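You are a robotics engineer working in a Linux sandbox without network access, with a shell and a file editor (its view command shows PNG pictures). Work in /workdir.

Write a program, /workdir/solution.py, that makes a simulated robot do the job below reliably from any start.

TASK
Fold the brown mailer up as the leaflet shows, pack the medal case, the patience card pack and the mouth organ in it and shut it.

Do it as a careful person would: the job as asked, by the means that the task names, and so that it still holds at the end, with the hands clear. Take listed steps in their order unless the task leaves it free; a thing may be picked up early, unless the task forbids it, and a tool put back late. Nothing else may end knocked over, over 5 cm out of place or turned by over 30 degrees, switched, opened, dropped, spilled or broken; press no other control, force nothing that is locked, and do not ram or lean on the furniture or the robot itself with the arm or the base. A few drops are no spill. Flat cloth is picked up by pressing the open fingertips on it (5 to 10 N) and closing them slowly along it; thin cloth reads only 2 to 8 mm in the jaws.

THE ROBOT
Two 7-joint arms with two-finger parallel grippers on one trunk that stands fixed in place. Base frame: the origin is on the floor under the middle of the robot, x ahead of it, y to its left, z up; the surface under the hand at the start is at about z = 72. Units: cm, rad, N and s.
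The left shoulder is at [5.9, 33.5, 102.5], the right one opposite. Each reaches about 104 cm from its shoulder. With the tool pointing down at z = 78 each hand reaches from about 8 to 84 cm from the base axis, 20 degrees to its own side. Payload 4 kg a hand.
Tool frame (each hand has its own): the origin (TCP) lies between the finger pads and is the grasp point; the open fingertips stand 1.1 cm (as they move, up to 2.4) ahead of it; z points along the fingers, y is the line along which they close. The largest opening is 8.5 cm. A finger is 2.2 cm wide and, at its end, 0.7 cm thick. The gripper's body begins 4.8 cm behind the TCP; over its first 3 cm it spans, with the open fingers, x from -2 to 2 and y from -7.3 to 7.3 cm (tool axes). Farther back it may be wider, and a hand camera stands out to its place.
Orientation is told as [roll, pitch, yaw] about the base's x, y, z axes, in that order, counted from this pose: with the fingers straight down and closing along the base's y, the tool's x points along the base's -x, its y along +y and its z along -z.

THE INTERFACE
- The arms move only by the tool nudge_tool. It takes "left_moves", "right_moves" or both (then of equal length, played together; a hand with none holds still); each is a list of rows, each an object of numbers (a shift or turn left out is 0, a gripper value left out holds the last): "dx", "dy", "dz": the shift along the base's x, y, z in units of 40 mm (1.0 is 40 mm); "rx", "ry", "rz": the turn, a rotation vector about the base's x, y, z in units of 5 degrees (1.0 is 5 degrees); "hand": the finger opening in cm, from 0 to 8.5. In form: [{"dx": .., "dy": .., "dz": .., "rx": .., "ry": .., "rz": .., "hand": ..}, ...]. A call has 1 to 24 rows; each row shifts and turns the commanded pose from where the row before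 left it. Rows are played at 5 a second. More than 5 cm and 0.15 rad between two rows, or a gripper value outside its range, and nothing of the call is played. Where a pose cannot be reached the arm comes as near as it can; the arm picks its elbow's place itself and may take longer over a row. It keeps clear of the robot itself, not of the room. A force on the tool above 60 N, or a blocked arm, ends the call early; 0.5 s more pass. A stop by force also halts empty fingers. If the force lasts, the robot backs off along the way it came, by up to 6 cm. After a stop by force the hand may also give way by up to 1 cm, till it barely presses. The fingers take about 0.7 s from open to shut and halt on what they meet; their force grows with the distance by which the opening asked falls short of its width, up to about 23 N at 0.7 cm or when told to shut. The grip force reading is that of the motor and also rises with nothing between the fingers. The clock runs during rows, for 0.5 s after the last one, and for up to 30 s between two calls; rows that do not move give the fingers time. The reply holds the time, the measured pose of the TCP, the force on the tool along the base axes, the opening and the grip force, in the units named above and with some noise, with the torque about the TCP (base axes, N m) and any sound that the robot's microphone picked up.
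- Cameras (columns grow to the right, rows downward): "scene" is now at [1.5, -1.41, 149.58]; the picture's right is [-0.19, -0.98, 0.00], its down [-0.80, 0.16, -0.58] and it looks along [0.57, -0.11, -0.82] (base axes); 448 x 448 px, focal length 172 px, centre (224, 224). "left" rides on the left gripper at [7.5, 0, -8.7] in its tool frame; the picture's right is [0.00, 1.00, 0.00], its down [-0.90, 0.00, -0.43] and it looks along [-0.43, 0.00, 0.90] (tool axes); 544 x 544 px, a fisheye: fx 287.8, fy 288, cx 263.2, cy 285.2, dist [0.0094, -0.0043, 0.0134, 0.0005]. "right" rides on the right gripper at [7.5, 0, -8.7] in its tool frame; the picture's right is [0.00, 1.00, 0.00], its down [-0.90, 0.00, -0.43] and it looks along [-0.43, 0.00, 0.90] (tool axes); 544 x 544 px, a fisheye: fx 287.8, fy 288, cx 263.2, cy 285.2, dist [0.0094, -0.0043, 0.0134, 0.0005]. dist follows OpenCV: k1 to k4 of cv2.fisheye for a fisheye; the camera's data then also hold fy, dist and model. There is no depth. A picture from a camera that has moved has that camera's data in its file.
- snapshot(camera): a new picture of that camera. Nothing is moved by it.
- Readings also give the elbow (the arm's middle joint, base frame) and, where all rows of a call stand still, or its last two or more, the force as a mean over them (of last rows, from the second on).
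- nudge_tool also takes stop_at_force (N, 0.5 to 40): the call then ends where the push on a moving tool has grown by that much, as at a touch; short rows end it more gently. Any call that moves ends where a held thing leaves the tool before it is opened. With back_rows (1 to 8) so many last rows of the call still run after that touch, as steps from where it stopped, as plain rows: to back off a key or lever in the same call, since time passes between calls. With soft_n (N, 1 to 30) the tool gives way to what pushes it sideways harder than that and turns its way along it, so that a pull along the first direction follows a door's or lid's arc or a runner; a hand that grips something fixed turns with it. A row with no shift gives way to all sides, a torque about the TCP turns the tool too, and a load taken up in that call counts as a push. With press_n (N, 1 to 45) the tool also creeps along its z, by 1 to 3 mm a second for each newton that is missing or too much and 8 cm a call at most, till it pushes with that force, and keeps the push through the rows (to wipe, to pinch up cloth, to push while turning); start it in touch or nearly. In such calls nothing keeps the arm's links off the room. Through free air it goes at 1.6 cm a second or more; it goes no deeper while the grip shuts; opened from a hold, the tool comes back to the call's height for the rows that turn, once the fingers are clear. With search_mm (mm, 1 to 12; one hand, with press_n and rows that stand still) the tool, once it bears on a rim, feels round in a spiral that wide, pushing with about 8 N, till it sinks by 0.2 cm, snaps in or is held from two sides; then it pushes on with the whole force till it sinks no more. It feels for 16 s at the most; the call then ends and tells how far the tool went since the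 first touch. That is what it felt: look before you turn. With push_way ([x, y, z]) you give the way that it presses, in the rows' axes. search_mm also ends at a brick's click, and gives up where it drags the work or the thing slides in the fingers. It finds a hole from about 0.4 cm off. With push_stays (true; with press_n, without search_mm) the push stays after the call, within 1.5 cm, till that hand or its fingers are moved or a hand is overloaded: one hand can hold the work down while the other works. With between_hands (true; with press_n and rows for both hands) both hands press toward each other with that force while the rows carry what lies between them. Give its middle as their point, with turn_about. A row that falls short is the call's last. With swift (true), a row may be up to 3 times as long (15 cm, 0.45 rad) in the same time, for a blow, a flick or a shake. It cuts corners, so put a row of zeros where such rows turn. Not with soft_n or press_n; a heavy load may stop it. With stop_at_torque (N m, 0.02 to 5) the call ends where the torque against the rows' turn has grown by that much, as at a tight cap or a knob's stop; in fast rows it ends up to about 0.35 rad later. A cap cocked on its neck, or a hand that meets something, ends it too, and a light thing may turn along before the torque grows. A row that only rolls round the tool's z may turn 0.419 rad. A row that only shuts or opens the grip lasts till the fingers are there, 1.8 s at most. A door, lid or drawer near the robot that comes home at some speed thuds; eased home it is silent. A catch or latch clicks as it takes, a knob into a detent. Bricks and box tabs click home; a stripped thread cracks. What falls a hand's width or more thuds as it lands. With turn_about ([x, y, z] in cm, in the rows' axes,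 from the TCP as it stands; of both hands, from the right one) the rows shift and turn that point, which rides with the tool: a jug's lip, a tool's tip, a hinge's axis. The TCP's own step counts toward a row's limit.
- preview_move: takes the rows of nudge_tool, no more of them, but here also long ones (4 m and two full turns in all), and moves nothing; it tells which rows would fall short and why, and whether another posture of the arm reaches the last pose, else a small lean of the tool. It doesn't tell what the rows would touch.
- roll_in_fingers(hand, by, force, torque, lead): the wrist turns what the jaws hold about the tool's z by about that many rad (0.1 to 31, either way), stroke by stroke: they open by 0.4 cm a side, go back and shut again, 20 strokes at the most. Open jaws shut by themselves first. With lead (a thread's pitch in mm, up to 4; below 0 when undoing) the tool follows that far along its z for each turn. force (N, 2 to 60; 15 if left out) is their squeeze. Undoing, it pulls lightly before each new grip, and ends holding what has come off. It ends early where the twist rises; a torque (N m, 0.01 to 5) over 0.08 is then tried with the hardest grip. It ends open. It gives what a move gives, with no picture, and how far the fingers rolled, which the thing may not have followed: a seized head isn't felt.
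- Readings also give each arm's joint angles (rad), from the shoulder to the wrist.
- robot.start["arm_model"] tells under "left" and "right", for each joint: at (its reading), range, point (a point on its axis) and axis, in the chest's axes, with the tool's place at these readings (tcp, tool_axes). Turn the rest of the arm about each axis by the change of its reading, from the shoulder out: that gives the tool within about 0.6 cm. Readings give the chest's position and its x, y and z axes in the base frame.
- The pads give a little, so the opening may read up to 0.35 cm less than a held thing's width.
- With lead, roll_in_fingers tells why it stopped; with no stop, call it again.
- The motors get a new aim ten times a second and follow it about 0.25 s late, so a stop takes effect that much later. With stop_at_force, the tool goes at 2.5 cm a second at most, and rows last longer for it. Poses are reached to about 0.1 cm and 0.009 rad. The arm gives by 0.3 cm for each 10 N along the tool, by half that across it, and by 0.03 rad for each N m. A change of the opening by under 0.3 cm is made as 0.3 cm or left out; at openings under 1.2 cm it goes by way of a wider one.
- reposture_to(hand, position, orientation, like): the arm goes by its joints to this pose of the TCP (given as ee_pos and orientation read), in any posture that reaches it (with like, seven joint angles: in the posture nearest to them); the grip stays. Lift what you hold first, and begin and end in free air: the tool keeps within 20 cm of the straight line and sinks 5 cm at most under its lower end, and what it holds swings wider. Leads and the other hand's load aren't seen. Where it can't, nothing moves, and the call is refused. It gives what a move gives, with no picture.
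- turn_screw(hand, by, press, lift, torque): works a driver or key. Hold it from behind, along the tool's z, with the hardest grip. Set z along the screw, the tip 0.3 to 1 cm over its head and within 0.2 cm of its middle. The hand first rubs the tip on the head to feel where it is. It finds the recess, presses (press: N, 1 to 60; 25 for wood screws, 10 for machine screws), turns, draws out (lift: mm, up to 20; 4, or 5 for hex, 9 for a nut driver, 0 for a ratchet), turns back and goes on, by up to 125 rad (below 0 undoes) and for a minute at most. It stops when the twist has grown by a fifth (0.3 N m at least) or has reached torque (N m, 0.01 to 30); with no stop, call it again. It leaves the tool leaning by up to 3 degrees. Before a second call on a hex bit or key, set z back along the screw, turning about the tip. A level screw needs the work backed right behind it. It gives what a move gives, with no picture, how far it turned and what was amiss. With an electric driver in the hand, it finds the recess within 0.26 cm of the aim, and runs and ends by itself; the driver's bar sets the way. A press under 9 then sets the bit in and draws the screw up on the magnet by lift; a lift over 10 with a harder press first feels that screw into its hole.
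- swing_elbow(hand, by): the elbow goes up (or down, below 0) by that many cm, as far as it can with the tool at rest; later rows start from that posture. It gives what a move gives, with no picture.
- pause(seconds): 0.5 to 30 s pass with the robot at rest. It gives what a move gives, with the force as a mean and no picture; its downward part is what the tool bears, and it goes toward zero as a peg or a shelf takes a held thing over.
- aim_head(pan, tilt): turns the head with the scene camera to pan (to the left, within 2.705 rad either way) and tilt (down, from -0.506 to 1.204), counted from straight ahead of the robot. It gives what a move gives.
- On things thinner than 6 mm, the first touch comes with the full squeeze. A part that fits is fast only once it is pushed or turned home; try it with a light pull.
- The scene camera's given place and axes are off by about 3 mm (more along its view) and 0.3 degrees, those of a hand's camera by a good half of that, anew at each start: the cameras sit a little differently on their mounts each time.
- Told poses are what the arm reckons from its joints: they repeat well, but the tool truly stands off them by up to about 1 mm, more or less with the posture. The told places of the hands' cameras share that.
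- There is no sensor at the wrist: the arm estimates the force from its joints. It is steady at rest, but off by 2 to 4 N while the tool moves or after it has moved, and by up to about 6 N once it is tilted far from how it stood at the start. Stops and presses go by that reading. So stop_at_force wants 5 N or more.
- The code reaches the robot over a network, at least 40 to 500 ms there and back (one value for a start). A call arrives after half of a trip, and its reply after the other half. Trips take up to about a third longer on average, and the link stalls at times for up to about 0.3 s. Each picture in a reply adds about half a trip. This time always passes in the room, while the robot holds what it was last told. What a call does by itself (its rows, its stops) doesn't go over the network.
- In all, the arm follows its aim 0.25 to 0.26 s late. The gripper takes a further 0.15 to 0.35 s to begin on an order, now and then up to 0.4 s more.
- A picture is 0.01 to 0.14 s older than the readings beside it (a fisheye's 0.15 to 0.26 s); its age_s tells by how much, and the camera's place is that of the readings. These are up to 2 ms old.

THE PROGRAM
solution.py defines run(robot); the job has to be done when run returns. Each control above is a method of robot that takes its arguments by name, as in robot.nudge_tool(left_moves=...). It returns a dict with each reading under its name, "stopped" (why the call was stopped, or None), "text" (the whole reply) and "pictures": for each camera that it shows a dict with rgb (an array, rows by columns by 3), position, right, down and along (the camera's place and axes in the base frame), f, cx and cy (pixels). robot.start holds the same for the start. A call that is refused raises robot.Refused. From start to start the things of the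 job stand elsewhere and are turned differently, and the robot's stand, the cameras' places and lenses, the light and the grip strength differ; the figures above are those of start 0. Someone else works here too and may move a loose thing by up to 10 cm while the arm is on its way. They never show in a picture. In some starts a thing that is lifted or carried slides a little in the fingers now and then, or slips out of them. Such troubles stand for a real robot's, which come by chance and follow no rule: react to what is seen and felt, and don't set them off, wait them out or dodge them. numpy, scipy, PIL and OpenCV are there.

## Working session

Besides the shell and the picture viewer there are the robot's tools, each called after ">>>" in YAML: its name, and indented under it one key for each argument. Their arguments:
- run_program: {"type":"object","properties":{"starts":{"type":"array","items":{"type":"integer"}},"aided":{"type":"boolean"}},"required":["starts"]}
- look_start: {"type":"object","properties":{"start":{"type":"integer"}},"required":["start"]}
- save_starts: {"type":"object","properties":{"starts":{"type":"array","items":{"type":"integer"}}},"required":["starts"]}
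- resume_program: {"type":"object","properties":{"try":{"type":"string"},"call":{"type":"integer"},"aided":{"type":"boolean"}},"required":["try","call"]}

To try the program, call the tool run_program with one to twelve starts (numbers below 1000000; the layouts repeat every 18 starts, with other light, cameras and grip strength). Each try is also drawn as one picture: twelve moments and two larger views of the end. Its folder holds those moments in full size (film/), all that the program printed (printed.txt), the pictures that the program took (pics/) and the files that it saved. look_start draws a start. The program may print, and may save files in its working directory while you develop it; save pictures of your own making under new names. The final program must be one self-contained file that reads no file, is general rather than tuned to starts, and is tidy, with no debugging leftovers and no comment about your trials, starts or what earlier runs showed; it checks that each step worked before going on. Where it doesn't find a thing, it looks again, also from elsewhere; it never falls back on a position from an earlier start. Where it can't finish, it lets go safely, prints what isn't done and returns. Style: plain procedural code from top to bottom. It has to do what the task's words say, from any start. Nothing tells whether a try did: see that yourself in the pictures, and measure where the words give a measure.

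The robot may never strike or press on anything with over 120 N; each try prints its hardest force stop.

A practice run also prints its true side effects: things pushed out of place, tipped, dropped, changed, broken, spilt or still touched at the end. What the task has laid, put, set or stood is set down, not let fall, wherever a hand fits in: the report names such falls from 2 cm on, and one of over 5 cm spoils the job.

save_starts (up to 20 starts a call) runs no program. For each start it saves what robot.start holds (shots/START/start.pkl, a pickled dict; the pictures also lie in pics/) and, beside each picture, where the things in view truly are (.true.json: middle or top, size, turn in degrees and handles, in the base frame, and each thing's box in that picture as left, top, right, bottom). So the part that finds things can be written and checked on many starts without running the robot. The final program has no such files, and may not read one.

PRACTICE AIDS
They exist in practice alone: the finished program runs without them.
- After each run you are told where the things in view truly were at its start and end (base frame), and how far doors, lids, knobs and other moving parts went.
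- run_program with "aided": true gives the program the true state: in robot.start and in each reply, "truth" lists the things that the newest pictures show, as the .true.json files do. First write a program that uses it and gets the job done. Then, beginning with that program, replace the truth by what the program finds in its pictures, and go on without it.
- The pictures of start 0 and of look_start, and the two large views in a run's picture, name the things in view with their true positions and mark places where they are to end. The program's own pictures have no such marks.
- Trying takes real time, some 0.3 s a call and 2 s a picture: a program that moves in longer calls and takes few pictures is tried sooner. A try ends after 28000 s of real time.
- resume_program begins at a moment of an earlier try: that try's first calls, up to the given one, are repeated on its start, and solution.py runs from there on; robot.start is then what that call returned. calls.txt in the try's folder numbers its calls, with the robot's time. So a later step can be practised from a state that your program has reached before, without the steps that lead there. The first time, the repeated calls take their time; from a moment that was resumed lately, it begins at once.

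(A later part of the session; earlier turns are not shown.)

View /workdir/shots/5/pics/000_left.png

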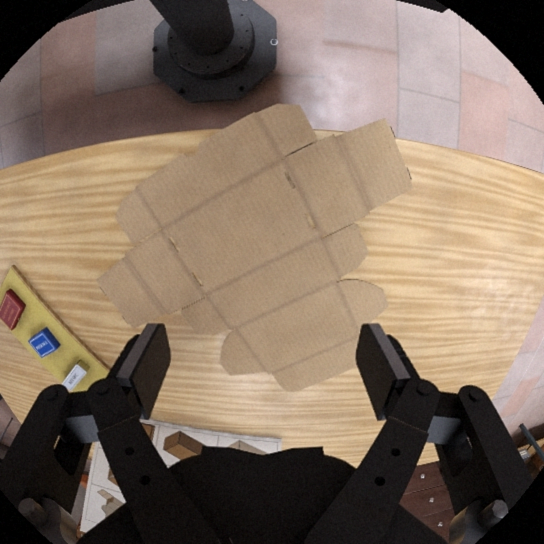

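View /workdir/runs/002_start5/pics/000_scene.png

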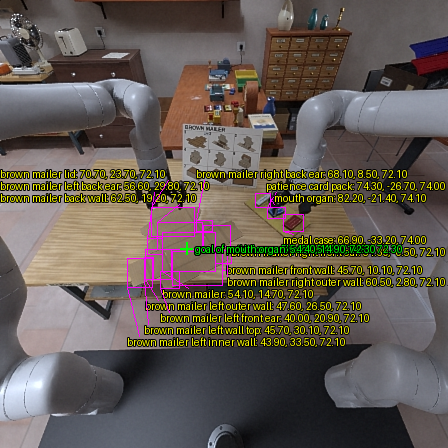

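```bash
mkdir -p /workdir/dev; cd /workdir; cat > dev/lib0.py <<'E'
import numpy as np, cv2, pickle, time
from scipy.spatial.transform import Rotation as Rot
R0 = np.diag([-1.0, 1.0, -1.0])
S = {}
def rot_of(rpy): return Rot.from_euler('xyz', rpy).as_matrix() @ R0
def rpy_of(R): return Rot.from_matrix(R @ R0.T).as_euler('xyz')
def pose(h):
    r = S['r']
    return np.array(r[h + '_ee_pos'], float), rot_of(r[h + '_orientation'])
def rows_to(p0, Ra, p1, Rb, n=None, hand=None, step=4.0, astep=0.13):
    d = np.asarray(p1, float) - p0
    w = Rot.from_matrix(Rb @ Ra.T).as_rotvec()
    if n is None: n = int(max(1, np.ceil(np.linalg.norm(d) / step), np.ceil(np.linalg.norm(w) / astep)))
    row = dict(zip(('dx', 'dy', 'dz', 'rx', 'ry', 'rz'), [float(v) for v in np.r_[d / n / 4, np.degrees(w) / n / 5]]))
    if hand is not None: row['hand'] = hand
    return [dict(row) for _ in range(n)]
def go(h, p, R, hand=None, **kw):
    p0, Ra = pose(h)
    rows = rows_to(p0, Ra, p, R, hand=hand)
    for i in range(0, len(rows), 24):
        S['r'] = S['robot'].nudge_tool(**{h + '_moves': rows[i:i + 24]}, **kw)
    return S['r']
def snap(c, name):
    r = S['robot'].snapshot(camera=c)
    pickle.dump(r, open(name + '.pkl', 'wb'))
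    return r
E
cat dev/lib0.py > solution.py; cat >> solution.py <<'E'
def run(robot):
    S['robot'] = robot; S['r'] = robot.start
    import os
    print(os.getcwd(), os.listdir('.'))
    print([a for a in dir(robot) if not a.startswith('_')])
    r = go('left', [54.1, 14.7, 100], rot_of([0, 0, 0.49]))
    print(r['text']); print(r.keys(), r['pictures'].keys())
    r = go('left', [62, 19, 100], rot_of([0, 0.4, 0.49]), hand=8.5); snap('left', 'a1')
    r = go('left', [54.1, 14.7, 88], rot_of([0, 0.4, 0.49])); snap('left', 'a2')
    r = go('left', [68, 22, 88], rot_of([0, 0.4, 0.49])); snap('left', 'a3')
    r = go('left', [50, 30, 100], rot_of([0, 0, 0]))
    r = go('right', [75, -3, 98], rot_of([0, -1.0, 0])); print(r['text']); snap('right', 'b1')
    r = go('right', [82, -3, 94], rot_of([0, -1.0, 0])); print(r['text']); snap('right', 'b2')
E
```

```text
(no output)
```

>>> run_program:
  starts: [5]
  aided: true

```text
start 5: the program ran to its end; ended at 17 s after 12 calls; force stops 0; side effects: none; picture: runs/003_start5/film.png
truly, at the start (base frame, cm): brown mailer middle [54.1, 14.7, 72.1], turned -62.0 degrees; medal case middle [66.9, -33.2, 74.0], turned 130.0 degrees; brown mailer inside top [54.4, 14.9, 72.3], turned -62.0 degrees; patience card pack middle [74.3, -26.7, 74.0], turned 116.0 degrees; mouth organ middle [82.2, -21.4, 74.1], turned 132.0 degrees; brown mailer left outer wall middle [47.6, 26.5, 72.1], turned to -0.0 degrees (shut 90.0, open 0.0); brown mailer front wall middle [45.7, 10.1, 72.1], turned to 0.0 degrees (shut 90.0, open 0.0); brown mailer back wall middle [62.5, 19.2, 72.1], turned to -0.0 degrees (shut 90.0, open 0.0); brown mailer left front ear middle [40.0, 20.9, 72.1], turned to -0.0 degrees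 (shut 90.0, open 0.0); brown mailer left back ear middle [56.6, 29.8, 72.1], turned to 0.0 degrees (shut 90.0, open 0.0); brown mailer left wall top middle [45.7, 30.1, 72.1], turned to 0.0 degrees (shut 90.0, open 0.0); brown mailer left inner wall middle [43.9, 33.5, 72.1], turned to 0.0 degrees (shut 90.0, open 0.0); brown mailer right outer wall middle [60.5, 2.8, 72.1], turned to -0.0 degrees (shut 90.0, open 0.0); brown mailer right front ear middle [51.6, -0.5, 72.1], turned to -0.0 degrees (shut 90.0, open 0.0); brown mailer right back ear middle [68.1, 8.5, 72.1], turned to 0.0 degrees (shut 90.0, open 0.0); brown mailer lid middle [70.7, 23.7, 72.1], turned to -0.0 degrees (shut 90.0, open 0.0)
truly, at the end (base frame, cm): brown mailer middle [54.1, 14.7, 72.1], turned -62.0 degrees; medal case middle [66.9, -33.2, 74.0], turned 130.0 degrees; brown mailer inside top [54.4, 14.9, 72.3], turned -62.0 degrees; patience card pack middle [74.3, -26.7, 74.0], turned 116.0 degrees; mouth organ middle [82.2, -21.4, 74.1], turned 132.0 degrees; mailer leaflet middle [106.7, -0.3, 85.3], turned -100.0 degrees; brown mailer right lid wing middle [76.2, 13.6, 72.1], turned to 0.0 degrees (shut 90.0, open 0.0); brown mailer left outer wall middle [47.6, 26.5, 72.1], turned to -0.0 degrees (shut 90.0, open 0.0); brown mailer left wall top middle [45.7, 30.1, 72.1], turned to 0.0 degrees (shut 90.0, open 0.0); brown mailer right inner wall middle [64.3, -4.2, 72.1], turned to 0.0 degrees (shut 90.0, open 0.0); brown mailer right back ear middle [68.1, 8.5, 72.1], turned to 0.0 degrees (shut 90.0, open 0.0); brown mailer left back ear middle [56.6, 29.8, 72.1], turned to 0.0 degrees (shut 90.0, open 0.0); brown mailer left inner wall middle [43.9, 33.5, 72.1], turned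 to 0.0 degrees (shut 90.0, open 0.0); brown mailer right wall top middle [62.4, -0.7, 72.1], turned to 0.0 degrees (shut 90.0, open 0.0); brown mailer left front ear middle [40.0, 20.9, 72.1], turned to -0.0 degrees (shut 90.0, open 0.0); brown mailer right outer wall middle [60.5, 2.8, 72.1], turned to -0.0 degrees (shut 90.0, open 0.0)
truly, parts that move: brown mailer left outer wall turns from 90 (shut) to 0 (open) degrees: -0 at the start, -0 to -0 on the way, -0 at the end; brown mailer front wall turns from 90 (shut) to 0 (open) degrees: 0 at the start, 0 to 0 on the way, 0 at the end; brown mailer back wall turns from 90 (shut) to 0 (open) degrees: -0 at the start, -0 to -0 on the way, -0 at the end; brown mailer left front ear turns from 90 (shut) to 0 (open) degrees: -0 at the start, -0 to -0 on the way, -0 at the end; brown mailer left back ear turns from 90 (shut) to 0 (open) degrees: 0 at the start, 0 to 0 on the way, 0 at the end; brown mailer left wall top turns from 90 (shut) to 0 (open) degrees: 0 at the start, 0 to 0 on the way, 0 at the end; brown mailer left inner wall turns from 90 (shut) to 0 (open) degrees: 0 at the start, 0 to 0 on the way, 0 at the end; brown mailer right outer wall turns from 90 (shut) to 0 (open) degrees: -0 at the start, -0 to -0 on the way, -0 at the end
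[0.0, 0.0, -0.002]
right_force: [0.1, -0.6, 0.7]
right_ft_torque: [0.04, 0.02, 0.0]
right_finger_gap: 8.51
right_finger_force: 0.1
right_joint angles: [-0.33, 0.538, -0.916, 1.529, 0.436, 1.292, 2.499]
right_elbow: [25.71, -40.6, 138.89]
left joints allow a turn about the tool's z of: [1.571, -6.109]
chest position: [0.01, -0.01, 102.47]
chest axes: [[1.0, 0.0, 0.0], [0.0, 1.0, 0.0], [0.0, 0.0, 1.0]]
head pan, tilt: [-0.021, 0.871]
dict_keys(['stopped', 'text', 'time', 'left_ee_pos', 'left_orientation', 'left_force', 'left_ft_torque', 'left_finger_gap', 'left_finger_force', 'left_joint angles', 'left_elbow', 'right_ee_pos', 'right_orientation', 'right_force', 'right_ft_torque', 'right_finger_gap', 'right_finger_force', 'right_joint angles', 'right_elbow', "left joints allow a turn about the tool's z of", 'chest position', 'chest axes', 'head pan, tilt', 'truth', 'pictures']) dict_keys([])
time: 14.4
left_ee_pos: [50.0, 29.95, 99.96]
left_orientation: [0.002, -0.004, 0.0]
left_force: [0.3, -0.8, 0.3]
left_ft_torque: [0.18, 0.19, -0.12]
left_finger_gap: 8.51
left_finger_force: 0.1
left_joint angles: [-0.443, 0.461, -0.768, 1.557, 0.333, 1.255, 2.766]
left_elbow: [22.21, 41.5, 140.38]
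right_ee_pos: [75.01, -3.09, 98.01]
right_orientation: [-0.003, -1.0, 0.005]
right_force: [-1.7, -0.2, -1.0]
right_ft_torque: [0.09, -0.36, -0.01]
right_finger_gap: 8.51
right_finger_force: 0.1
right_joint angles: [0.442, 0.74, -0.278, 1.513, 1.686, 0.648, 1.222]
right_elbow: [31.8, -21.39, 133.71]
right joints allow a turn about the tool's z of: [4.363, -1.745]
chest position: [0.01, -0.01, 102.47]
chest axes: [[1.0, 0.0, 0.0], [0.0, 1.0, 0.0], [0.0, 0.0, 1.0]]
head pan, tilt: [-0.021, 0.871]
time: 16.9
left_ee_pos: [50.0, 29.95, 99.95]
left_orientation: [0.002, -0.004, 0.0]
left_force: [0.7, -0.2, -0.2]
left_ft_torque: [0.05, 0.11, -0.13]
left_finger_gap: 8.51
left_finger_force: 0.0
left_joint angles: [-0.443, 0.461, -0.768, 1.557, 0.333, 1.255, 2.766]
left_elbow: [22.21, 41.5, 140.38]
right_ee_pos: [81.95, -2.86, 94.07]
right_orientation: [-0.003, -1.0, -0.003]
right_force: [-1.6, -2.1, 0.4]
right_ft_torque: [0.14, -0.11, 0.18]
right_finger_gap: 8.51
right_finger_force: 0.2
right_joint angles: [0.415, 0.911, -0.253, 1.286, 1.651, 0.593, 1.326]
right_elbow: [36.62, -20.19, 128.39]
right joints allow a turn about the tool's z of: [4.363, -1.745]
chest position: [0.01, -0.01, 102.47]
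chest axes: [[1.0, 0.0, 0.0], [0.0, 1.0, 0.0], [0.0, 0.0, 1.0]]
head pan, tilt: [-0.021, 0.871]
```

```bash
cd /workdir; ls -R runs/003_start5; head -5 runs/003_start5/printed.txt; cat runs/003_start5/calls.txt | cut -c1-300
```

```text
runs/003_start5:
a1.pkl
a2.pkl
a3.pkl
b1.pkl
b2.pkl
calls.txt
film
film.png
pics
printed.txt
solution.py

runs/003_start5/film:
00_0s.png
01_0s.png
02_5s.png
03_5s.png
04_5s.png
05_11s.png
06_11s.png
07_17s.png
08_17s.png
09_17s.png
10_17s.png
11_17s.png

runs/003_start5/pics:
000_left.json
000_left.png
000_right.json
000_right.png
000_scene.json
000_scene.png
003_left.json
003_left.png
006_left.json
006_left.png
008_left.json
008_left.png
012_right.json
012_right.png
015_right.json
015_right.png
/workdir/runs/003_start5 ['.link', 'solution.py', 'printed.txt', 'pics']
['Refused', 'start']
time: 1.5
left_ee_pos: [54.05, 14.68, 100.02]
left_orientation: [0.006, 0.0, 0.489]
1 1.5 s nudge_tool
2 3.4 s nudge_tool
3 3.6 s snapshot
4 5.5 s nudge_tool
5 5.7 s snapshot
6 8.0 s nudge_tool
7 8.3 s snapshot
8 11.2 s nudge_tool
9 14.4 s nudge_tool
10 14.7 s snapshot
11 16.9 s nudge_tool
12 17.2 s snapshot
```

```bash
cd /workdir; cat > dev/cam.py <<'E'
import numpy as np, cv2, pickle, json
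def project(c, P):
    P = np.asarray(P, float)
    d = P - np.asarray(c['position'])
    x, y, z = d @ np.asarray(c['right']), d @ np.asarray(c['down']), d @ np.asarray(c['along'])
    if c.get('model') == 'fisheye':
        r = np.hypot(x, y) + 1e-12; t = np.arctan2(r, z); k = c['dist']
        td = t * (1 + k[0] * t**2 + k[1] * t**4 + k[2] * t**6 + k[3] * t**8)
        return np.stack([c['cx'] + c['f'] * td * x / r, c['cy'] + c['fy'] * td * y / r], -1)
    return np.stack([c['cx'] + c['f'] * x / z, c['cy'] + c['f'] * y / z], -1)
def plane_view(c, O, U, V, ur, vr, res):
    u = np.arange(ur[0], ur[1], res); v = np.arange(vr[0], vr[1], res)
    uu, vv = np.meshgrid(u, v)
    P = np.asarray(O) + uu[..., None] * np.asarray(U) + vv[..., None] * np.asarray(V)
    m = project(c, P).astype(np.float32)
    return cv2.remap(c['rgb'], m[..., 0], m[..., 1], cv2.INTER_CUBIC)
def loadpic(path):
    c = json.load(open(path + '.json')); c['rgb'] = cv2.imread(path + '.png')[:, :, ::-1].copy(); return c
E
python3 -c "
import sys; sys.path.insert(0,'dev')
from cam import *
r=pickle.load(open('runs/003_start5/b2.pkl','rb'))
for t in r['truth']:
    if 'leaf' in t['name']: print(t)
c=r['pictures']['right']
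a=np.radians(-100); U=np.array([np.cos(a),np.sin(a),0])
im=plane_view(c,[106.7,-0.3,85.3],U,[-0.2,0.03,-0.98],(-21,21),(-16,16),0.03)
cv2.imwrite('pics/leaf.png',im[:,:,::-1])
"
```

```text
{'name': 'mailer leaflet', 'centre': [106.7, -0.3, 85.3], 'size': [42.0, 19.3, 26.5], 'yaw': -100.0, 'tilt': 0, 'foot_top_z': [72.0, 98.5]}
```

View /workdir/pics/leaf.png

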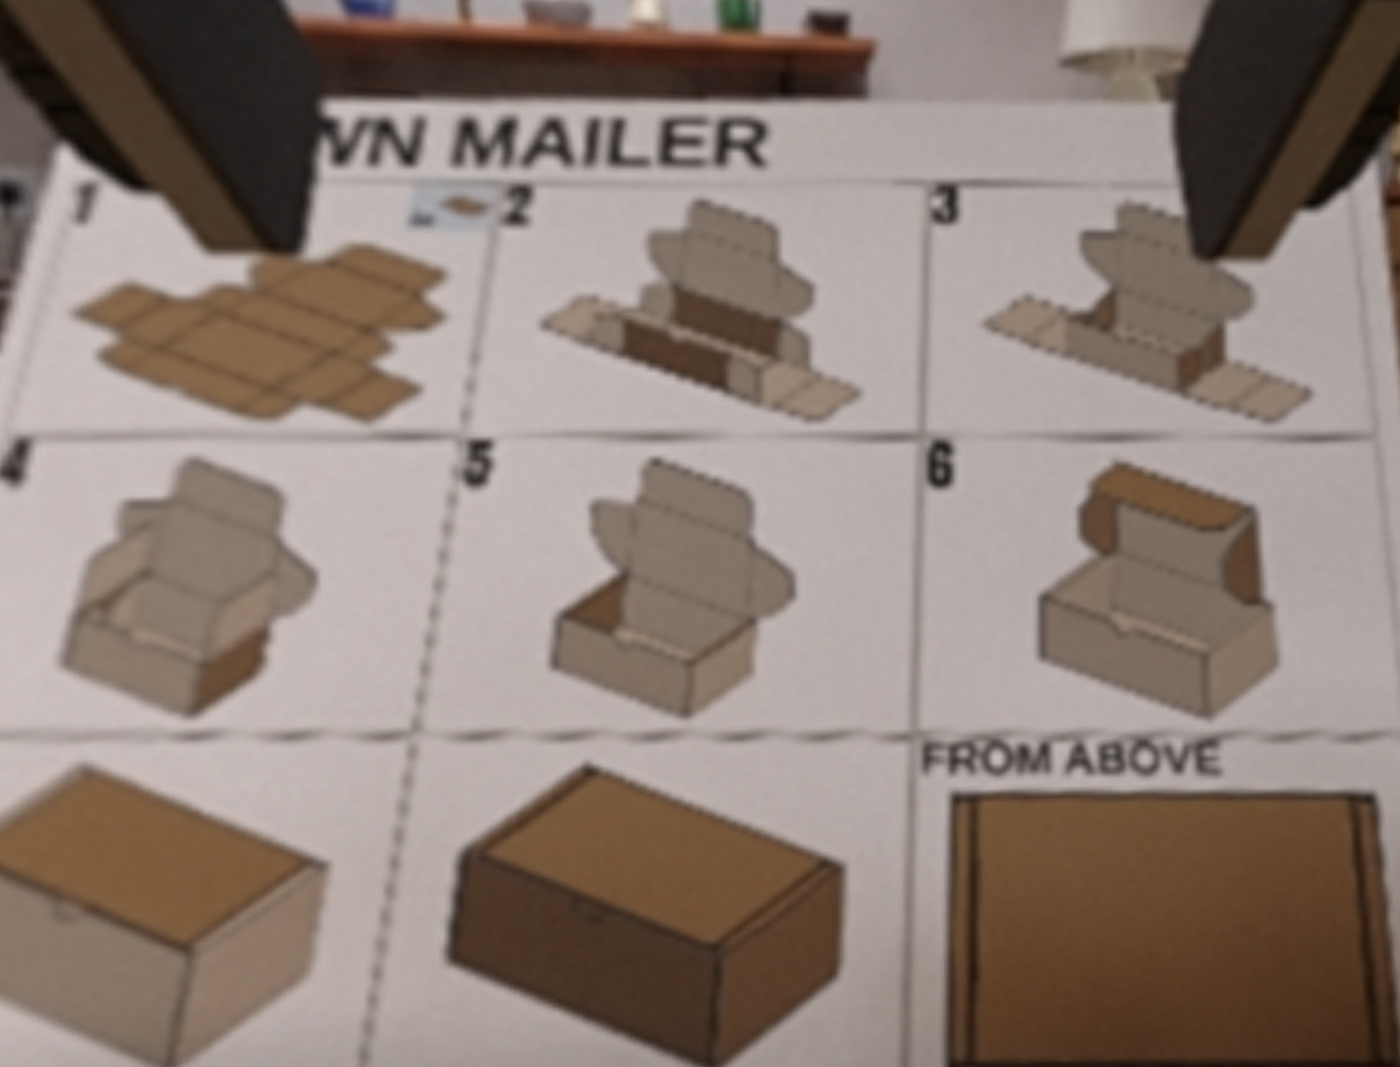

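```bash
cd /workdir; python3 -c "
import sys; sys.path.insert(0,'dev')
from cam import *
T={}
ims=[]
for n in ['a1','a2','a3']:
    r=pickle.load(open(f'runs/003_start5/{n}.pkl','rb'))
    for t in r['truth']: T[t['name']]=t
    c=r['pictures']['left']
    a=np.radians(28); X=np.array([np.cos(a),np.sin(a),0]); Y=np.array([-np.sin(a),np.cos(a),0])
    res=0.04
    im=plane_view(c,[54.1,14.7,72.3],-Y,-X,(-28,28),(-34,16),res)
    for u in range(-25,26,5):
        cv2.putText(im,str(-u),(int((u+28)/res)-8,15),0,0.5,(255,0,0),1); cv2.line(im,(int((u+28)/res),18),(int((u+28)/res),30),(255,0,0))
    for v in range(-30,16,5):
        cv2.putText(im,str(-v),(12,int((v+34)/res)+4),0,0.5,(255,0,0),1); cv2.line(im,(0,int((v+34)/res)),(10,int((v+34)/res)),(255,0,0))
    cv2.imwrite(f'pics/{n}.png',im[:,:,::-1])
R=np.stack([X,Y,[0,0,1]])
for n,t in T.items():
    if 'lid' in n or 'tuck' in n or 'flap' in n:
        print(n,{k:np.round(R@(np.array(t[k])-[54.1,14.7,72.1]),2) for k in ['centre','pivot']},np.round(R@t['axis'],2),[np.round(R@(np.array(h)-[54.1,14.7,72.1]),2) for h in t.get('handles',[])],t['shut_open'])
print(list(T))
"
```

```text
brown mailer lid {'centre': array([18.88,  0.15,  0.  ]), 'pivot': array([13.2 ,  0.12,  0.  ])} [ 0.01 -1.    0.  ] [] [90.0, 0.0]
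brown mailer right lid wing {'centre': array([ 19.  , -11.35,   0.  ]), 'pivot': array([18.8 , -8.52,  0.  ])} [-1.   -0.01  0.  ] [array([ 20.09, -14.19,   0.  ])] [90.0, 0.0]
brown mailer left lid wing {'centre': array([18.81, 11.52,  0.  ]), 'pivot': array([18.65,  8.88,  0.  ])} [1.   0.01 0.  ] [array([19.91, 14.44,  0.  ])] [90.0, 0.0]
brown mailer tuck flap {'centre': array([27.96,  0.19,  0.  ]), 'pivot': array([24.65,  0.14,  0.  ])} [ 0.01 -1.    0.  ] [array([30.47,  0.22,  0.  ])] [90.0, 0.0]
['brown mailer', 'medal case', 'brown mailer inside', 'patience card pack', 'mouth organ', 'brown mailer back wall', 'brown mailer lid', 'brown mailer right back ear', 'brown mailer left back ear', 'brown mailer right lid wing', 'brown mailer left lid wing', 'brown mailer right outer wall', 'brown mailer left outer wall', 'brown mailer front wall', 'brown mailer tuck flap', 'brown mailer right wall top', 'brown mailer right front ear', 'brown mailer left front ear', 'brown mailer left wall top']
```

View /workdir/pics/a1.png

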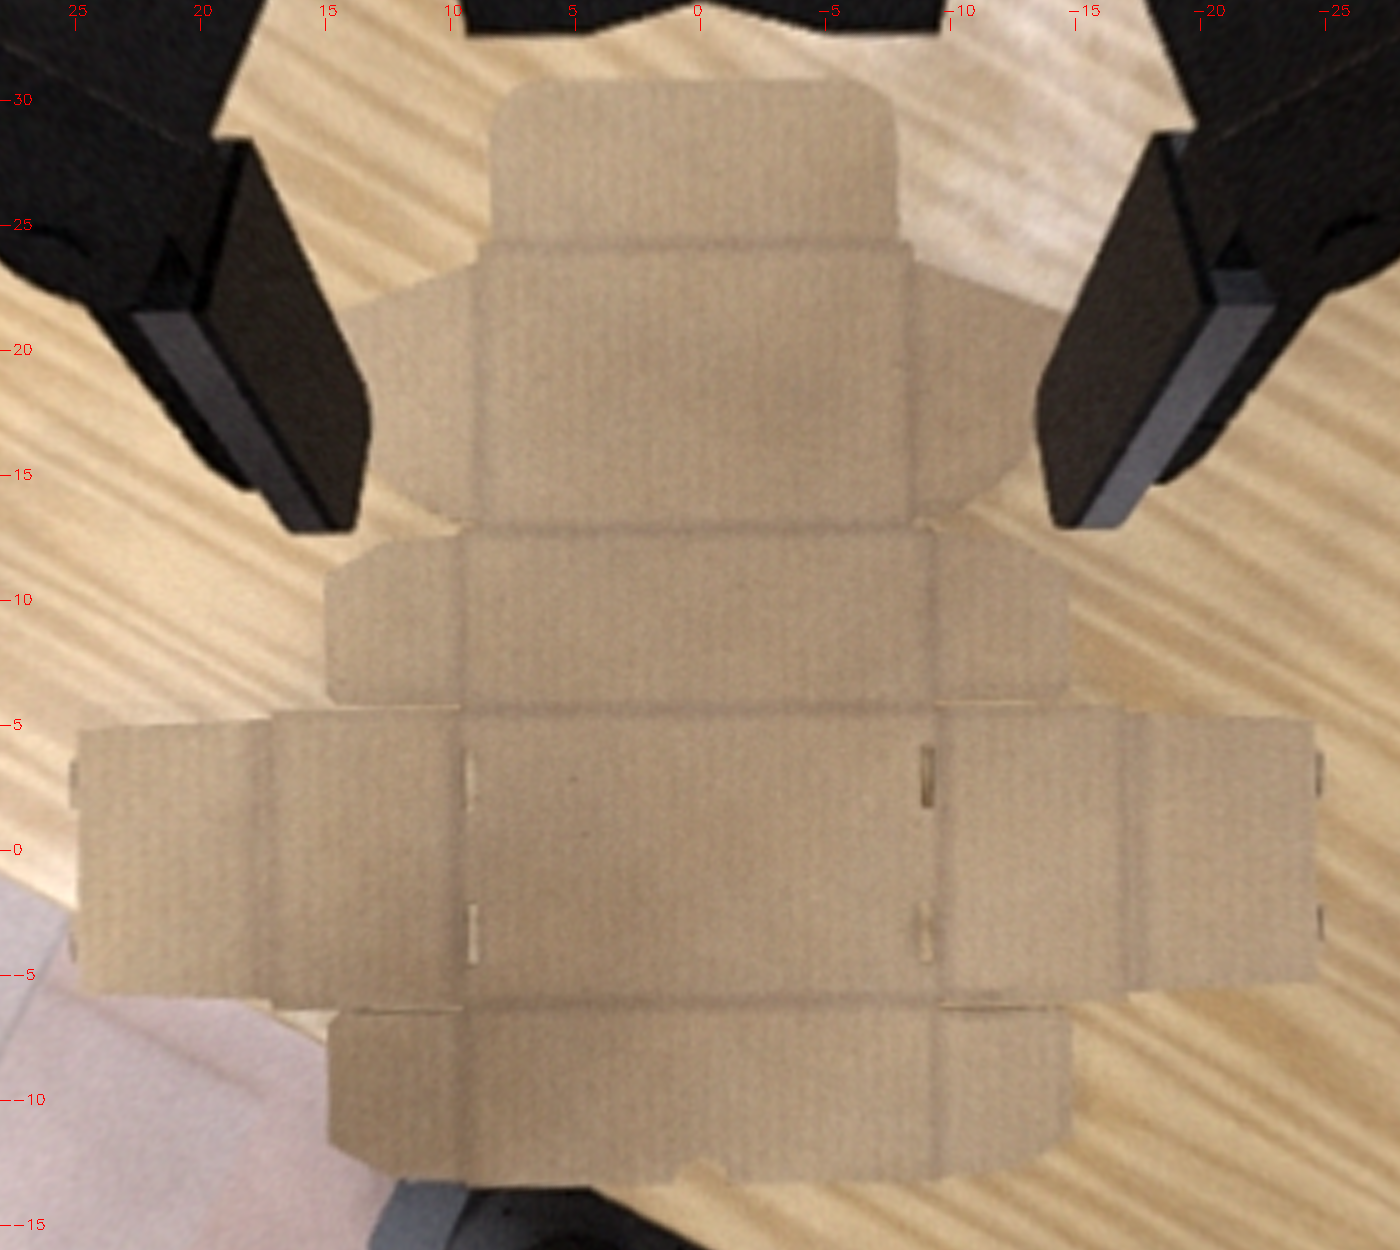

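View /workdir/pics/a2.png

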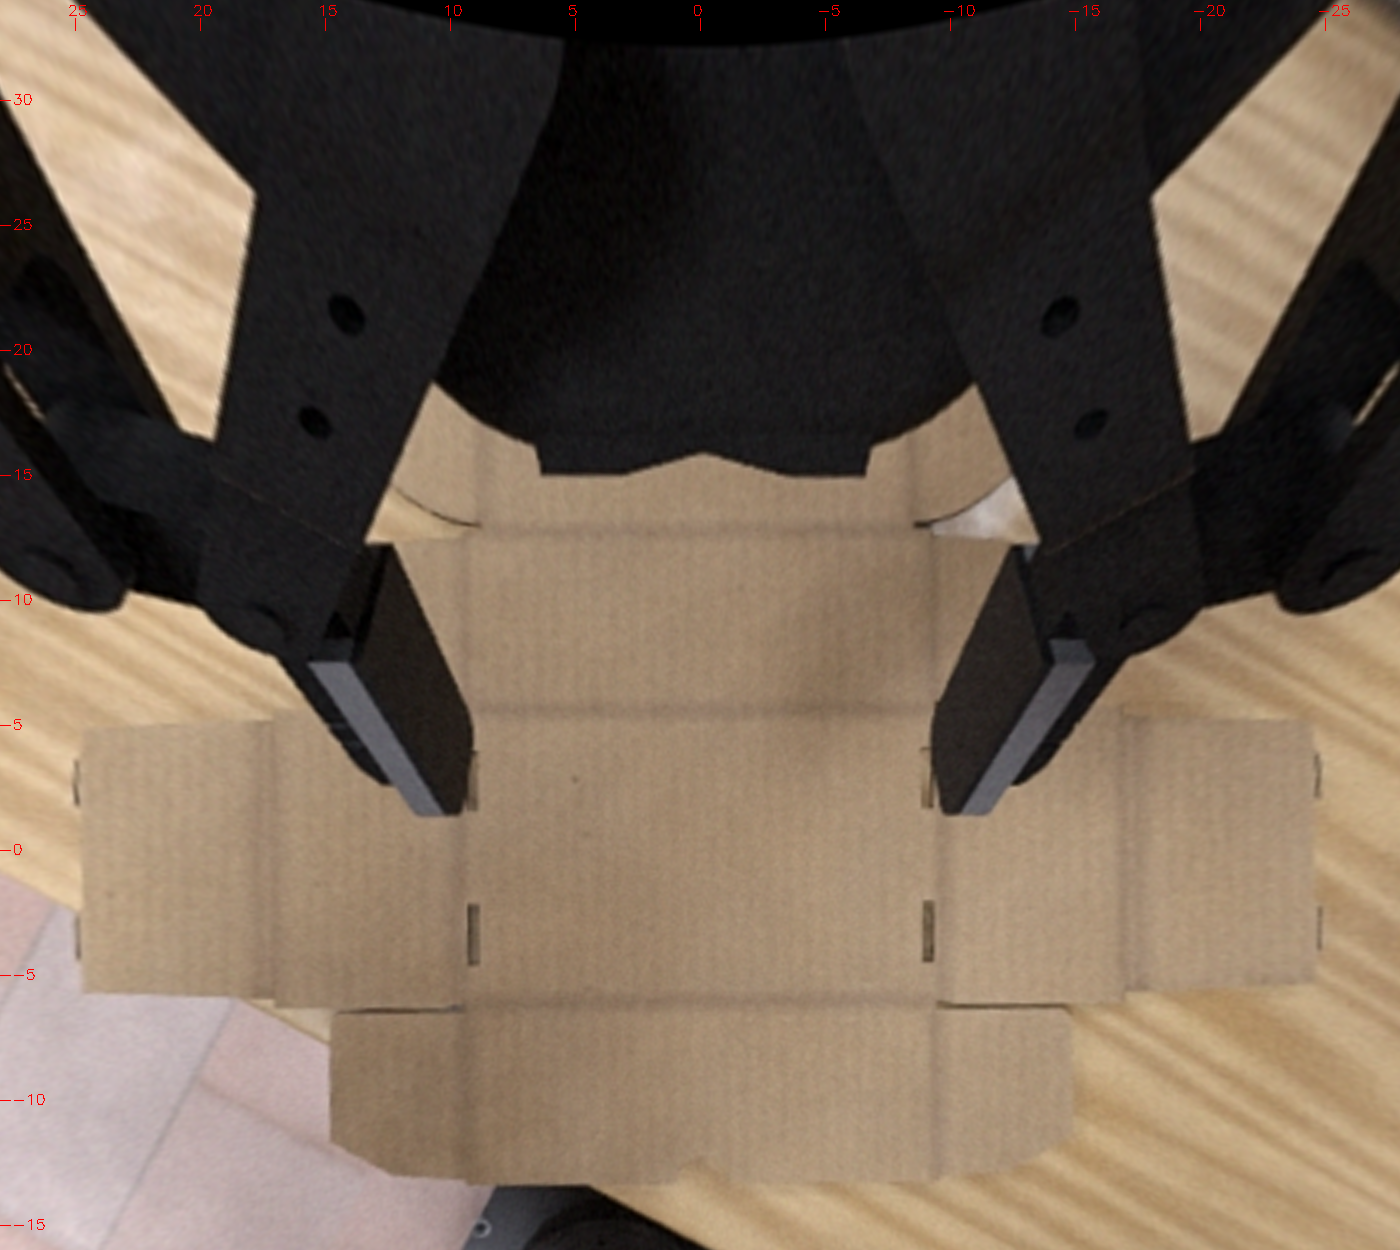

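```bash
cd /workdir; cat > dev/lib0.py <<'E'
import numpy as np, cv2, pickle, time
from scipy.spatial.transform import Rotation as Rot
R0 = np.diag([-1.0, 1.0, -1.0])
S = {'cmd': {}, 'gap': {}}
HANDS = ('left', 'right')
def unit(v): v = np.asarray(v, float); return v / np.linalg.norm(v)
def rot_of(rpy): return Rot.from_euler('xyz', rpy).as_matrix() @ R0
def rpy_of(R): return Rot.from_matrix(R @ R0.T).as_euler('xyz')
def rx(d): return Rot.from_euler('x', d, degrees=True).as_matrix()
def ry(d): return Rot.from_euler('y', d, degrees=True).as_matrix()
def rz(d): return Rot.from_euler('z', d, degrees=True).as_matrix()
def frame(z, x):
    z = unit(z); x = unit(np.asarray(x, float) - z * np.dot(x, z))
    return np.stack([x, np.cross(z, x), z], 1)
def tip_len(gap): return np.sqrt(5.75**2 - (gap / 2 - 0.57)**2) - 3.3
def measured(h):
    r = S['r']
    return np.array(r[h + '_ee_pos'], float), rot_of(r[h + '_orientation'])
def begin(robot):
    S['robot'] = robot; S['r'] = robot.start
    for h in HANDS:
        S['cmd'][h] = measured(h); S['gap'][h] = robot.start[h + '_finger_gap']
def row_of(a, b, hand=None):
    w = Rot.from_matrix(b[1] @ a[1].T).as_rotvec()
    row = dict(zip(('dx', 'dy', 'dz', 'rx', 'ry', 'rz'), [float(v) for v in np.r_[(b[0] - a[0]) / 4, np.degrees(w) / 5]]))
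    if hand is not None: row['hand'] = float(hand)
    return row
def between(a, b, t):
    w = Rot.from_matrix(b[1] @ a[1].T).as_rotvec()
    return a[0] + t * (b[0] - a[0]), Rot.from_rotvec(w * t).as_matrix() @ a[1]
def move(left=None, right=None, gl=None, gr=None, step=3.5, astep=0.13, **kw):
    ways = {h: list(w) for h, w in zip(HANDS, (left, right)) if w is not None}
    gaps = {'left': gl, 'right': gr}
    for h in HANDS:
        if gaps[h] is not None and h not in ways: ways[h] = [S['cmd'][h]]
    n = max(len(w) for w in ways.values())
    at = {h: S['cmd'][h] for h in ways}
    poses = {h: [] for h in ways}
    for i in range(n):
        to = {h: w[min(i, len(w) - 1)] for h, w in ways.items()}
        k = 1
        for h in ways:
            k = max(k, int(np.ceil(np.linalg.norm(to[h][0] - at[h][0]) / step)), int(np.ceil(Rot.from_matrix(to[h][1] @ at[h][1].T).magnitude() / astep)))
        for h in ways:
            poses[h] += [between(at[h], to[h], (j + 1) / k) for j in range(k)]
        at = to
    total = len(next(iter(poses.values())))
    for i in range(0, total, 24):
        args = {}
        for h in ways:
            seq = [S['cmd'][h]] + poses[h][i:i + 24]
            args[h + '_moves'] = [row_of(a, b, gaps[h]) for a, b in zip(seq, seq[1:])]
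            S['cmd'][h] = seq[-1]
        r = S['r'] = S['robot'].nudge_tool(**args, **kw)
        if r['stopped'] or 'press_n' in kw:
            for h in ways: S['cmd'][h] = measured(h)
        if r['stopped']:
            print('STOPPED', r['stopped']); break
    for h in ways:
        if gaps[h] is not None: S['gap'][h] = gaps[h]
    return r
def status(tag=''):
    r = S['r']; s = f"{tag:14s} t={r['time']:.0f}"
    for h in HANDS:
        p, R = measured(h)
        s += f" | {h[0]} err {np.round(p - S['cmd'][h][0], 2)} {np.degrees(Rot.from_matrix(R @ S['cmd'][h][1].T).magnitude()):.1f}d F {r[h + '_force']} g {r[h + '_finger_gap']}"
    print(s)
TR = {}
SHORT = lambda n: ''.join(w[0] for w in n.replace('brown mailer ', '').split()).upper()
def truth(c='scene', tag='', show=True):
    r = S['robot'].snapshot(camera=c) if c else S['r']
    seen = {t['name']: t for t in r.get('truth', [])}
    TR.update(seen)
    if show:
        m = seen.get('brown mailer')
        print(f'  [{tag}]', (m['centre'], m['yaw'], m['tilt']) if m else None, ' '.join(f"{SHORT(n)}={t['now']:.0f}" for n, t in sorted(seen.items()) if 'now' in t))
    return r
def set_box(c, yaw):
    S['O'] = np.array([c[0], c[1], 72.0]); S['B'] = rz(yaw)
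def box_from_truth():
    m = TR['brown mailer']; set_box(m['centre'], m['yaw'] + 90)
def at_tip(p, R, gap=0.0, off=(0, 0, 0)):
    """pose of the TCP with the fingertips' middle (plus off, tool axes) at p; p and R in the box frame"""
    Rw = S['B'] @ R
    return S['O'] + S['B'] @ np.asarray(p, float) - Rw @ (np.array([0, 0, tip_len(gap)]) + off), Rw
E
cat dev/lib0.py > solution.py; cat >> solution.py <<'E'
def run(robot):
    begin(robot); truth(None); box_from_truth()
    RL = rx(-25) @ R0
    move(left=[at_tip([3, 6, 15], RL)], right=[at_tip([-15, -6, 15], rx(20) @ R0)], gl=0, gr=0); status('above')
    move(left=[at_tip([3, 6, 2], RL)]); status('near')
    move(left=[at_tip([3, 6, -0.5], RL)], step=0.3, stop_at_force=8); status('touch'); print(S['r']['text']); print(S['r']['left_ee_pos'], at_tip([3,6,0],RL)[0])
    move(left=[S['cmd']['left']]*5, press_n=15, push_way=[0,0,-1], push_stays=True); status('press');print(S['r']['text'])
    RR = R0
    move(right=[at_tip([-15.5, -6, 2], RR)]); status('near')
    move(right=[at_tip([-15.5, -6, -0.5], RR)], step=0.3, stop_at_force=8); status('touch'); print(S['r']['right_ee_pos'], at_tip([-15.5,-6,0],RR)[0])
    move(right=[at_tip([-15.5, -6, 0.1], RR)]); status('up')
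    for x in np.arange(-14.6, -13.95, 0.1):
        move(right=[at_tip([x, -6, 0.1], RR)]); status(f'x {x:.1f}')
    truth(tag='pushed')
    def arc(a): return at_tip([-5.9 - 7.05 * np.cos(np.radians(a)), -6, 0.1 + 7.05 * np.sin(np.radians(a))], RR, off=(-1.1, 0, 0))
    for a in (5, 10, 20, 30):
        move(right=[arc(a)], step=0.3); status(f'arc {a}'); truth(tag=a)
E
```

```text
(no output)
```

>>> run_program:
  starts: [13]
  aided: true

```text
start 13: the program ran to its end; ended at 28 s after 23 calls; force stops 0; side effects: post box is still touched; picture: runs/004_start13/film.png
truly, at the start (base frame, cm): brown mailer middle [62.0, 27.9, 72.1], turned -90.0 degrees; medal case middle [68.6, -22.4, 74.0], turned -147.0 degrees; brown mailer inside top [62.4, 27.9, 72.3], turned -90.0 degrees; patience card pack middle [63.1, -14.3, 74.0], turned -161.0 degrees; mouth organ middle [59.0, -5.7, 74.1], turned -145.0 degrees; yellow job board middle [63.6, -14.0, 72.6], turned -151.0 degrees; brown mailer front wall middle [52.5, 27.9, 72.1], turned to 0.0 degrees (shut 90.0, open 0.0); brown mailer right front ear middle [52.6, 15.8, 72.1], turned to -0.0 degrees (shut 90.0, open 0.0); brown mailer right outer wall middle [62.0, 14.4, 72.1], turned to -0.0 degrees (shut 90.0, open 0.0); brown mailer right wall top middle [62.0, 10.4, 72.1], turned to 0.0 degrees (shut 90.0, open 0.0); brown mailer left front ear middle [52.7, 40.0, 72.1], turned to -0.0 degrees (shut 90.0, open 0.0); brown mailer right inner wall middle [62.0, 6.5, 72.1], turned to 0.0 degrees (shut 90.0, open 0.0); brown mailer back wall middle [71.6, 27.9, 72.1], turned to -0.0 degrees (shut 90.0, open 0.0); brown mailer left outer wall middle [62.1, 41.4, 72.1], turned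 to -0.0 degrees (shut 90.0, open 0.0); brown mailer right back ear middle [71.4, 15.7, 72.1], turned to 0.0 degrees (shut 90.0, open 0.0); brown mailer left wall top middle [62.1, 45.4, 72.1], turned to 0.0 degrees (shut 90.0, open 0.0)
truly, at the end (base frame, cm): brown mailer middle [62.3, 27.9, 72.1], turned -90.0 degrees; medal case middle [68.6, -22.4, 74.0], turned -147.0 degrees; brown mailer inside top [62.7, 27.9, 72.3], turned -90.0 degrees; patience card pack middle [63.1, -14.3, 74.0], turned -161.0 degrees; mouth organ middle [59.0, -5.7, 74.1], turned -145.0 degrees; brown mailer left outer wall middle [62.2, 41.4, 72.1], turned to 0.0 degrees (shut 90.0, open 0.0); brown mailer left back ear middle [71.6, 40.1, 72.2], turned to 0.0 degrees (shut 90.0, open 0.0); brown mailer front wall middle [52.8, 27.8, 72.2], turned to 0.6 degrees (shut 90.0, open 0.0); brown mailer right front ear middle [53.0, 15.6, 72.2], turned to 0.0 degrees (shut 90.0, open 0.0); brown mailer back wall middle [71.9, 28.0, 72.1], turned to 0.0 degrees (shut 90.0, open 0.0); brown mailer left wall top middle [62.2, 45.4, 72.2], turned to -0.0 degrees (shut 90.0, open 0.0); brown mailer left front ear middle [52.8, 39.9, 72.2], turned to 0.0 degrees (shut 90.0, open 0.0); brown mailer left inner wall middle [62.1, 49.3, 72.2], turned to -0.0 degrees (shut 90.0, open 0.0); brown mailer right outer wall middle [62.4, 14.4, 72.2], turned to 0.0 degrees (shut 90.0, open 0.0); brown mailer left lid wing middle [81.1, 39.5, 72.2], turned to 0.0 degrees (shut 90.0, open 0.0); brown mailer lid middle [81.2, 28.0, 72.2], turned to -0.0 degrees (shut 90.0, open 0.0)
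truly, parts that move: brown mailer front wall turns from 90 (shut) to 0 (open) degrees: 0 at the start, 0 to 3.9 on the way, 0.6 at the end; brown mailer right front ear turns from 90 (shut) to 0 (open) degrees: -0 at the start, -0 to -0 on the way, 0 at the end; brown mailer right outer wall turns from 90 (shut) to 0 (open) degrees: -0 at the start, -0 to -0 on the way, 0 at the end; brown mailer right wall top turns from 90 (shut) to 0 (open) degrees: 0 at the start, 0 to 0 on the way, 0 at the end; brown mailer left front ear turns from 90 (shut) to 0 (open) degrees: -0 at the start, -0 to -0 on the way, 0 at the end; brown mailer right inner wall turns from 90 (shut) to 0 (open) degrees: 0 at the start, 0 to 0 on the way, 0 at the end; brown mailer back wall turns from 90 (shut) to 0 (open) degrees: -0 at the start, -0 to -0 on the way, 0 at the end; brown mailer left outer wall turns from 90 (shut) to 0 (open) degrees: -0 at the start, -0 to -0 on the way, 0 at the end
pan, tilt: [0.101, 0.929]
near           t=10 | l err [0. 0. 0.] 0.0d F [-5.1, -1.1, 14.0] g 0.0 | r err [0.1  0.04 0.05] 0.2d F [0.0, 0.4, -2.9] g 0.0
touch          t=12 | l err [ 0.01 -0.01  0.  ] 0.1d F [-5.2, -0.6, 14.2] g 0.0 | r err [0.01 0.09 0.45] 0.2d F [-1.9, -1.6, 0.9] g 0.0
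[46.51, 21.99, 74.37] [46.5        21.9        74.42167808]
up             t=13 | l err [0.01 0.   0.  ] 0.1d F [-5.3, -0.8, 14.5] g 0.0 | r err [ 0.    0.1  -0.05] 0.1d F [-1.0, 0.7, -5.1] g 0.0
x -14.6        t=14 | l err [ 0.01 -0.01  0.  ] 0.1d F [-5.2, -0.5, 14.5] g 0.0 | r err [0.03 0.01 0.05] 0.2d F [-1.7, -0.3, -4.1] g 0.0
x -14.5        t=15 | l err [ 0.01 -0.01  0.  ] 0.1d F [-5.4, -0.7, 14.6] g 0.0 | r err [0.01 0.13 0.04] 0.2d F [-1.6, -0.2, -4.9] g 0.0
x -14.4        t=16 | l err [ 0.02 -0.01  0.  ] 0.1d F [-5.3, -0.7, 14.4] g 0.0 | r err [ 0.03  0.03 -0.04] 0.1d F [-0.5, 0.4, -5.1] g 0.0
x -14.3        t=17 | l err [ 0.02 -0.01  0.  ] 0.1d F [-5.1, -0.9, 14.3] g 0.0 | r err [0.06 0.02 0.05] 0.1d F [-0.6, 0.8, -4.8] g 0.0
x -14.2        t=18 | l err [ 0.1   0.02 -0.02] 0.1d F [-3.8, -0.1, 13.7] g 0.0 | r err [0.06 0.04 0.04] 0.2d F [-2.4, 0.3, -4.9] g 0.0
x -14.1        t=19 | l err [ 0.14  0.03 -0.01] 0.3d F [-3.0, -0.4, 13.4] g 0.0 | r err [0.04 0.05 0.04] 0.2d F [-3.2, 0.8, -5.1] g 0.0
x -14.0        t=20 | l err [0.18 0.05 0.02] 0.3d F [-3.8, -0.7, 14.9] g 0.0 | r err [0.01 0.06 0.02] 0.2d F [-3.8, 1.2, -4.8] g 0.0
  [pushed] ([62.3, 27.9, 72.1], -90.0, 0) BW=0 FW=-0 LBE=0 LFE=0 LIW=-0 LLW=0 LOW=0 LWT=-0 L=-0 RFE=0 ROW=0
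arc 5          t=21 | l err [0.19 0.04 0.02] 0.3d F [-3.5, -0.7, 14.6] g 0.0 | r err [ 0.11  0.04 -0.06] 0.2d F [-2.8, 0.3, -6.0] g 0.0
  [5] ([62.3, 27.9, 72.1], -90.0, 0) BW=0 FW=4 LBE=0 LFE=0 LIW=-0 LLW=0 LOW=0 LWT=-0 L=-0 RFE=0 ROW=0
arc 10         t=23 | l err [0.2  0.04 0.02] 0.3d F [-3.3, -0.6, 14.7] g 0.0 | r err [ 0.1   0.04 -0.05] 0.2d F [-0.1, 1.4, -3.5] g 0.0
  [10] ([62.3, 27.9, 72.1], -90.0, 0) BW=0 FW=1 LBE=0 LFE=0 LIW=-0 LLW=0 LOW=0 LWT=-0 L=-0 RFE=0 ROW=0
arc 20         t=25 | l err [0.2  0.04 0.02] 0.2d F [-3.3, -0.5, 14.7] g 0.0 | r err [ 0.12  0.06 -0.03] 0.2d F [0.6, 1.0, -1.3] g 0.0
  [20] ([62.3, 27.9, 72.1], -90.0, 0) BW=0 FW=1 LBE=0 LFE=0 LIW=-0 LLW=0 LOW=0 LWT=-0 L=-0 RFE=0 ROW=0
arc 30         t=27 | l err [0.2  0.04 0.02] 0.2d F [-3.2, -0.9, 14.7] g 0.0 | r err [ 0.05  0.04 -0.03] 0.1d F [-0.6, 1.5, -2.0] g 0.0
  [30] ([62.3, 27.9, 72.1], -90.0, 0) BW=0 FW=1 LBE=0 LFE=0 LIW=-0 LLW=0 LOW=0 LWT=-0 L=-0 RFE=0 ROW=0
```

```bash
cd /workdir; grep -v -E "^(right_|chest|head|left_elbow|left_joint)" runs/004_start13/printed.txt | head -32
```

```text
  [] ([62.0, 27.9, 72.1], -90.0, 0) BW=-0 FW=0 LFE=-0 LOW=-0 LWT=0 RBE=0 RFE=-0 RIW=0 ROW=-0 RWT=0
above          t=3 | l err [-0.06 -0.05  0.06] 0.2d F [-0.7, -0.9, 2.5] g 0.0 | r err [ 0.09  0.02 -0.02] 0.2d F [-1.7, 1.1, -2.8] g 0.0
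near           t=4 | l err [ 0.02 -0.07  0.06] 0.3d F [0.7, -0.2, 2.8] g 0.0 | r err [0.03 0.06 0.  ] 0.2d F [-1.2, 1.0, -3.1] g 0.0
STOPPED stopped in row 9 (left hand): the force on the tool changed by as much as was asked; the commanded pose now lies on the row's line, as far along as the tool got
touch          t=7 | l err [0. 0. 0.] 0.0d F [-1.7, -1.0, 4.6] g 0.0 | r err [0.03 0.07 0.  ] 0.2d F [-1.7, 0.5, -3.2] g 0.0
time: 6.9
left_ee_pos: [65.0, 34.87, 74.56]
left_orientation: [-0.433, 0.003, -0.002]
left_force: [-1.7, -1.0, 4.6]
left_ft_torque: [0.29, -0.18, 0.24]
left_finger_gap: 0.0
left_finger_force: 16.2
left joints allow a turn about the tool's z of: [0.175, -6.283]
stopped in row 9 (left hand): the force on the tool changed by as much as was asked; the commanded pose now lies on the row's line, as far along as the tool got
[65.0, 34.87, 74.56] [65.         34.92344538 74.1947857 ]
press          t=9 | l err [0. 0. 0.] 0.0d F [-5.6, -0.6, 14.6] g 0.0 | r err [0.01 0.06 0.02] 0.2d F [-1.5, 0.6, -3.2] g 0.0
time: 8.6
left_ee_pos: [64.98, 34.85, 74.48]
left_orientation: [-0.435, 0.002, -0.002]
left_force: [-5.6, -0.6, 14.6]
left_mean force: [-4.89, -0.7, 12.42]
left_still pressing with: 15
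left_ft_torque: [0.23, -0.11, 0.22]
left_finger_gap: 0.0
left_finger_force: 16.4
left joints allow a turn about the tool's z of: [0.175, -6.283]
near           t=10 | l err [0. 0. 0.] 0.0d F [-5.1, -1.1, 14.0] g 0.0 | r err [0.1  0.04 0.05] 0.2d F [0.0, 0.4, -2.9] g 0.0
touch          t=12 | l err [ 0.01 -0.01  0.  ] 0.1d F [-5.2, -0.6, 14.2] g 0.0 | r err [0.01 0.09 0.45] 0.2d F [-1.9, -1.6, 0.9] g 0.0
[46.51, 21.99, 74.37] [46.5        21.9        74.42167808]
up             t=13 | l err [0.01 0.   0.  ] 0.1d F [-5.3, -0.8, 14.5] g 0.0 | r err [ 0.    0.1  -0.05] 0.1d F [-1.0, 0.7, -5.1] g 0.0
x -14.6        t=14 | l err [ 0.01 -0.01  0.  ] 0.1d F [-5.2, -0.5, 14.5] g 0.0 | r err [0.03 0.01 0.05] 0.2d F [-1.7, -0.3, -4.1] g 0.0
x -14.5        t=15 | l err [ 0.01 -0.01  0.  ] 0.1d F [-5.4, -0.7, 14.6] g 0.0 | r err [0.01 0.13 0.04] 0.2d F [-1.6, -0.2, -4.9] g 0.0
```

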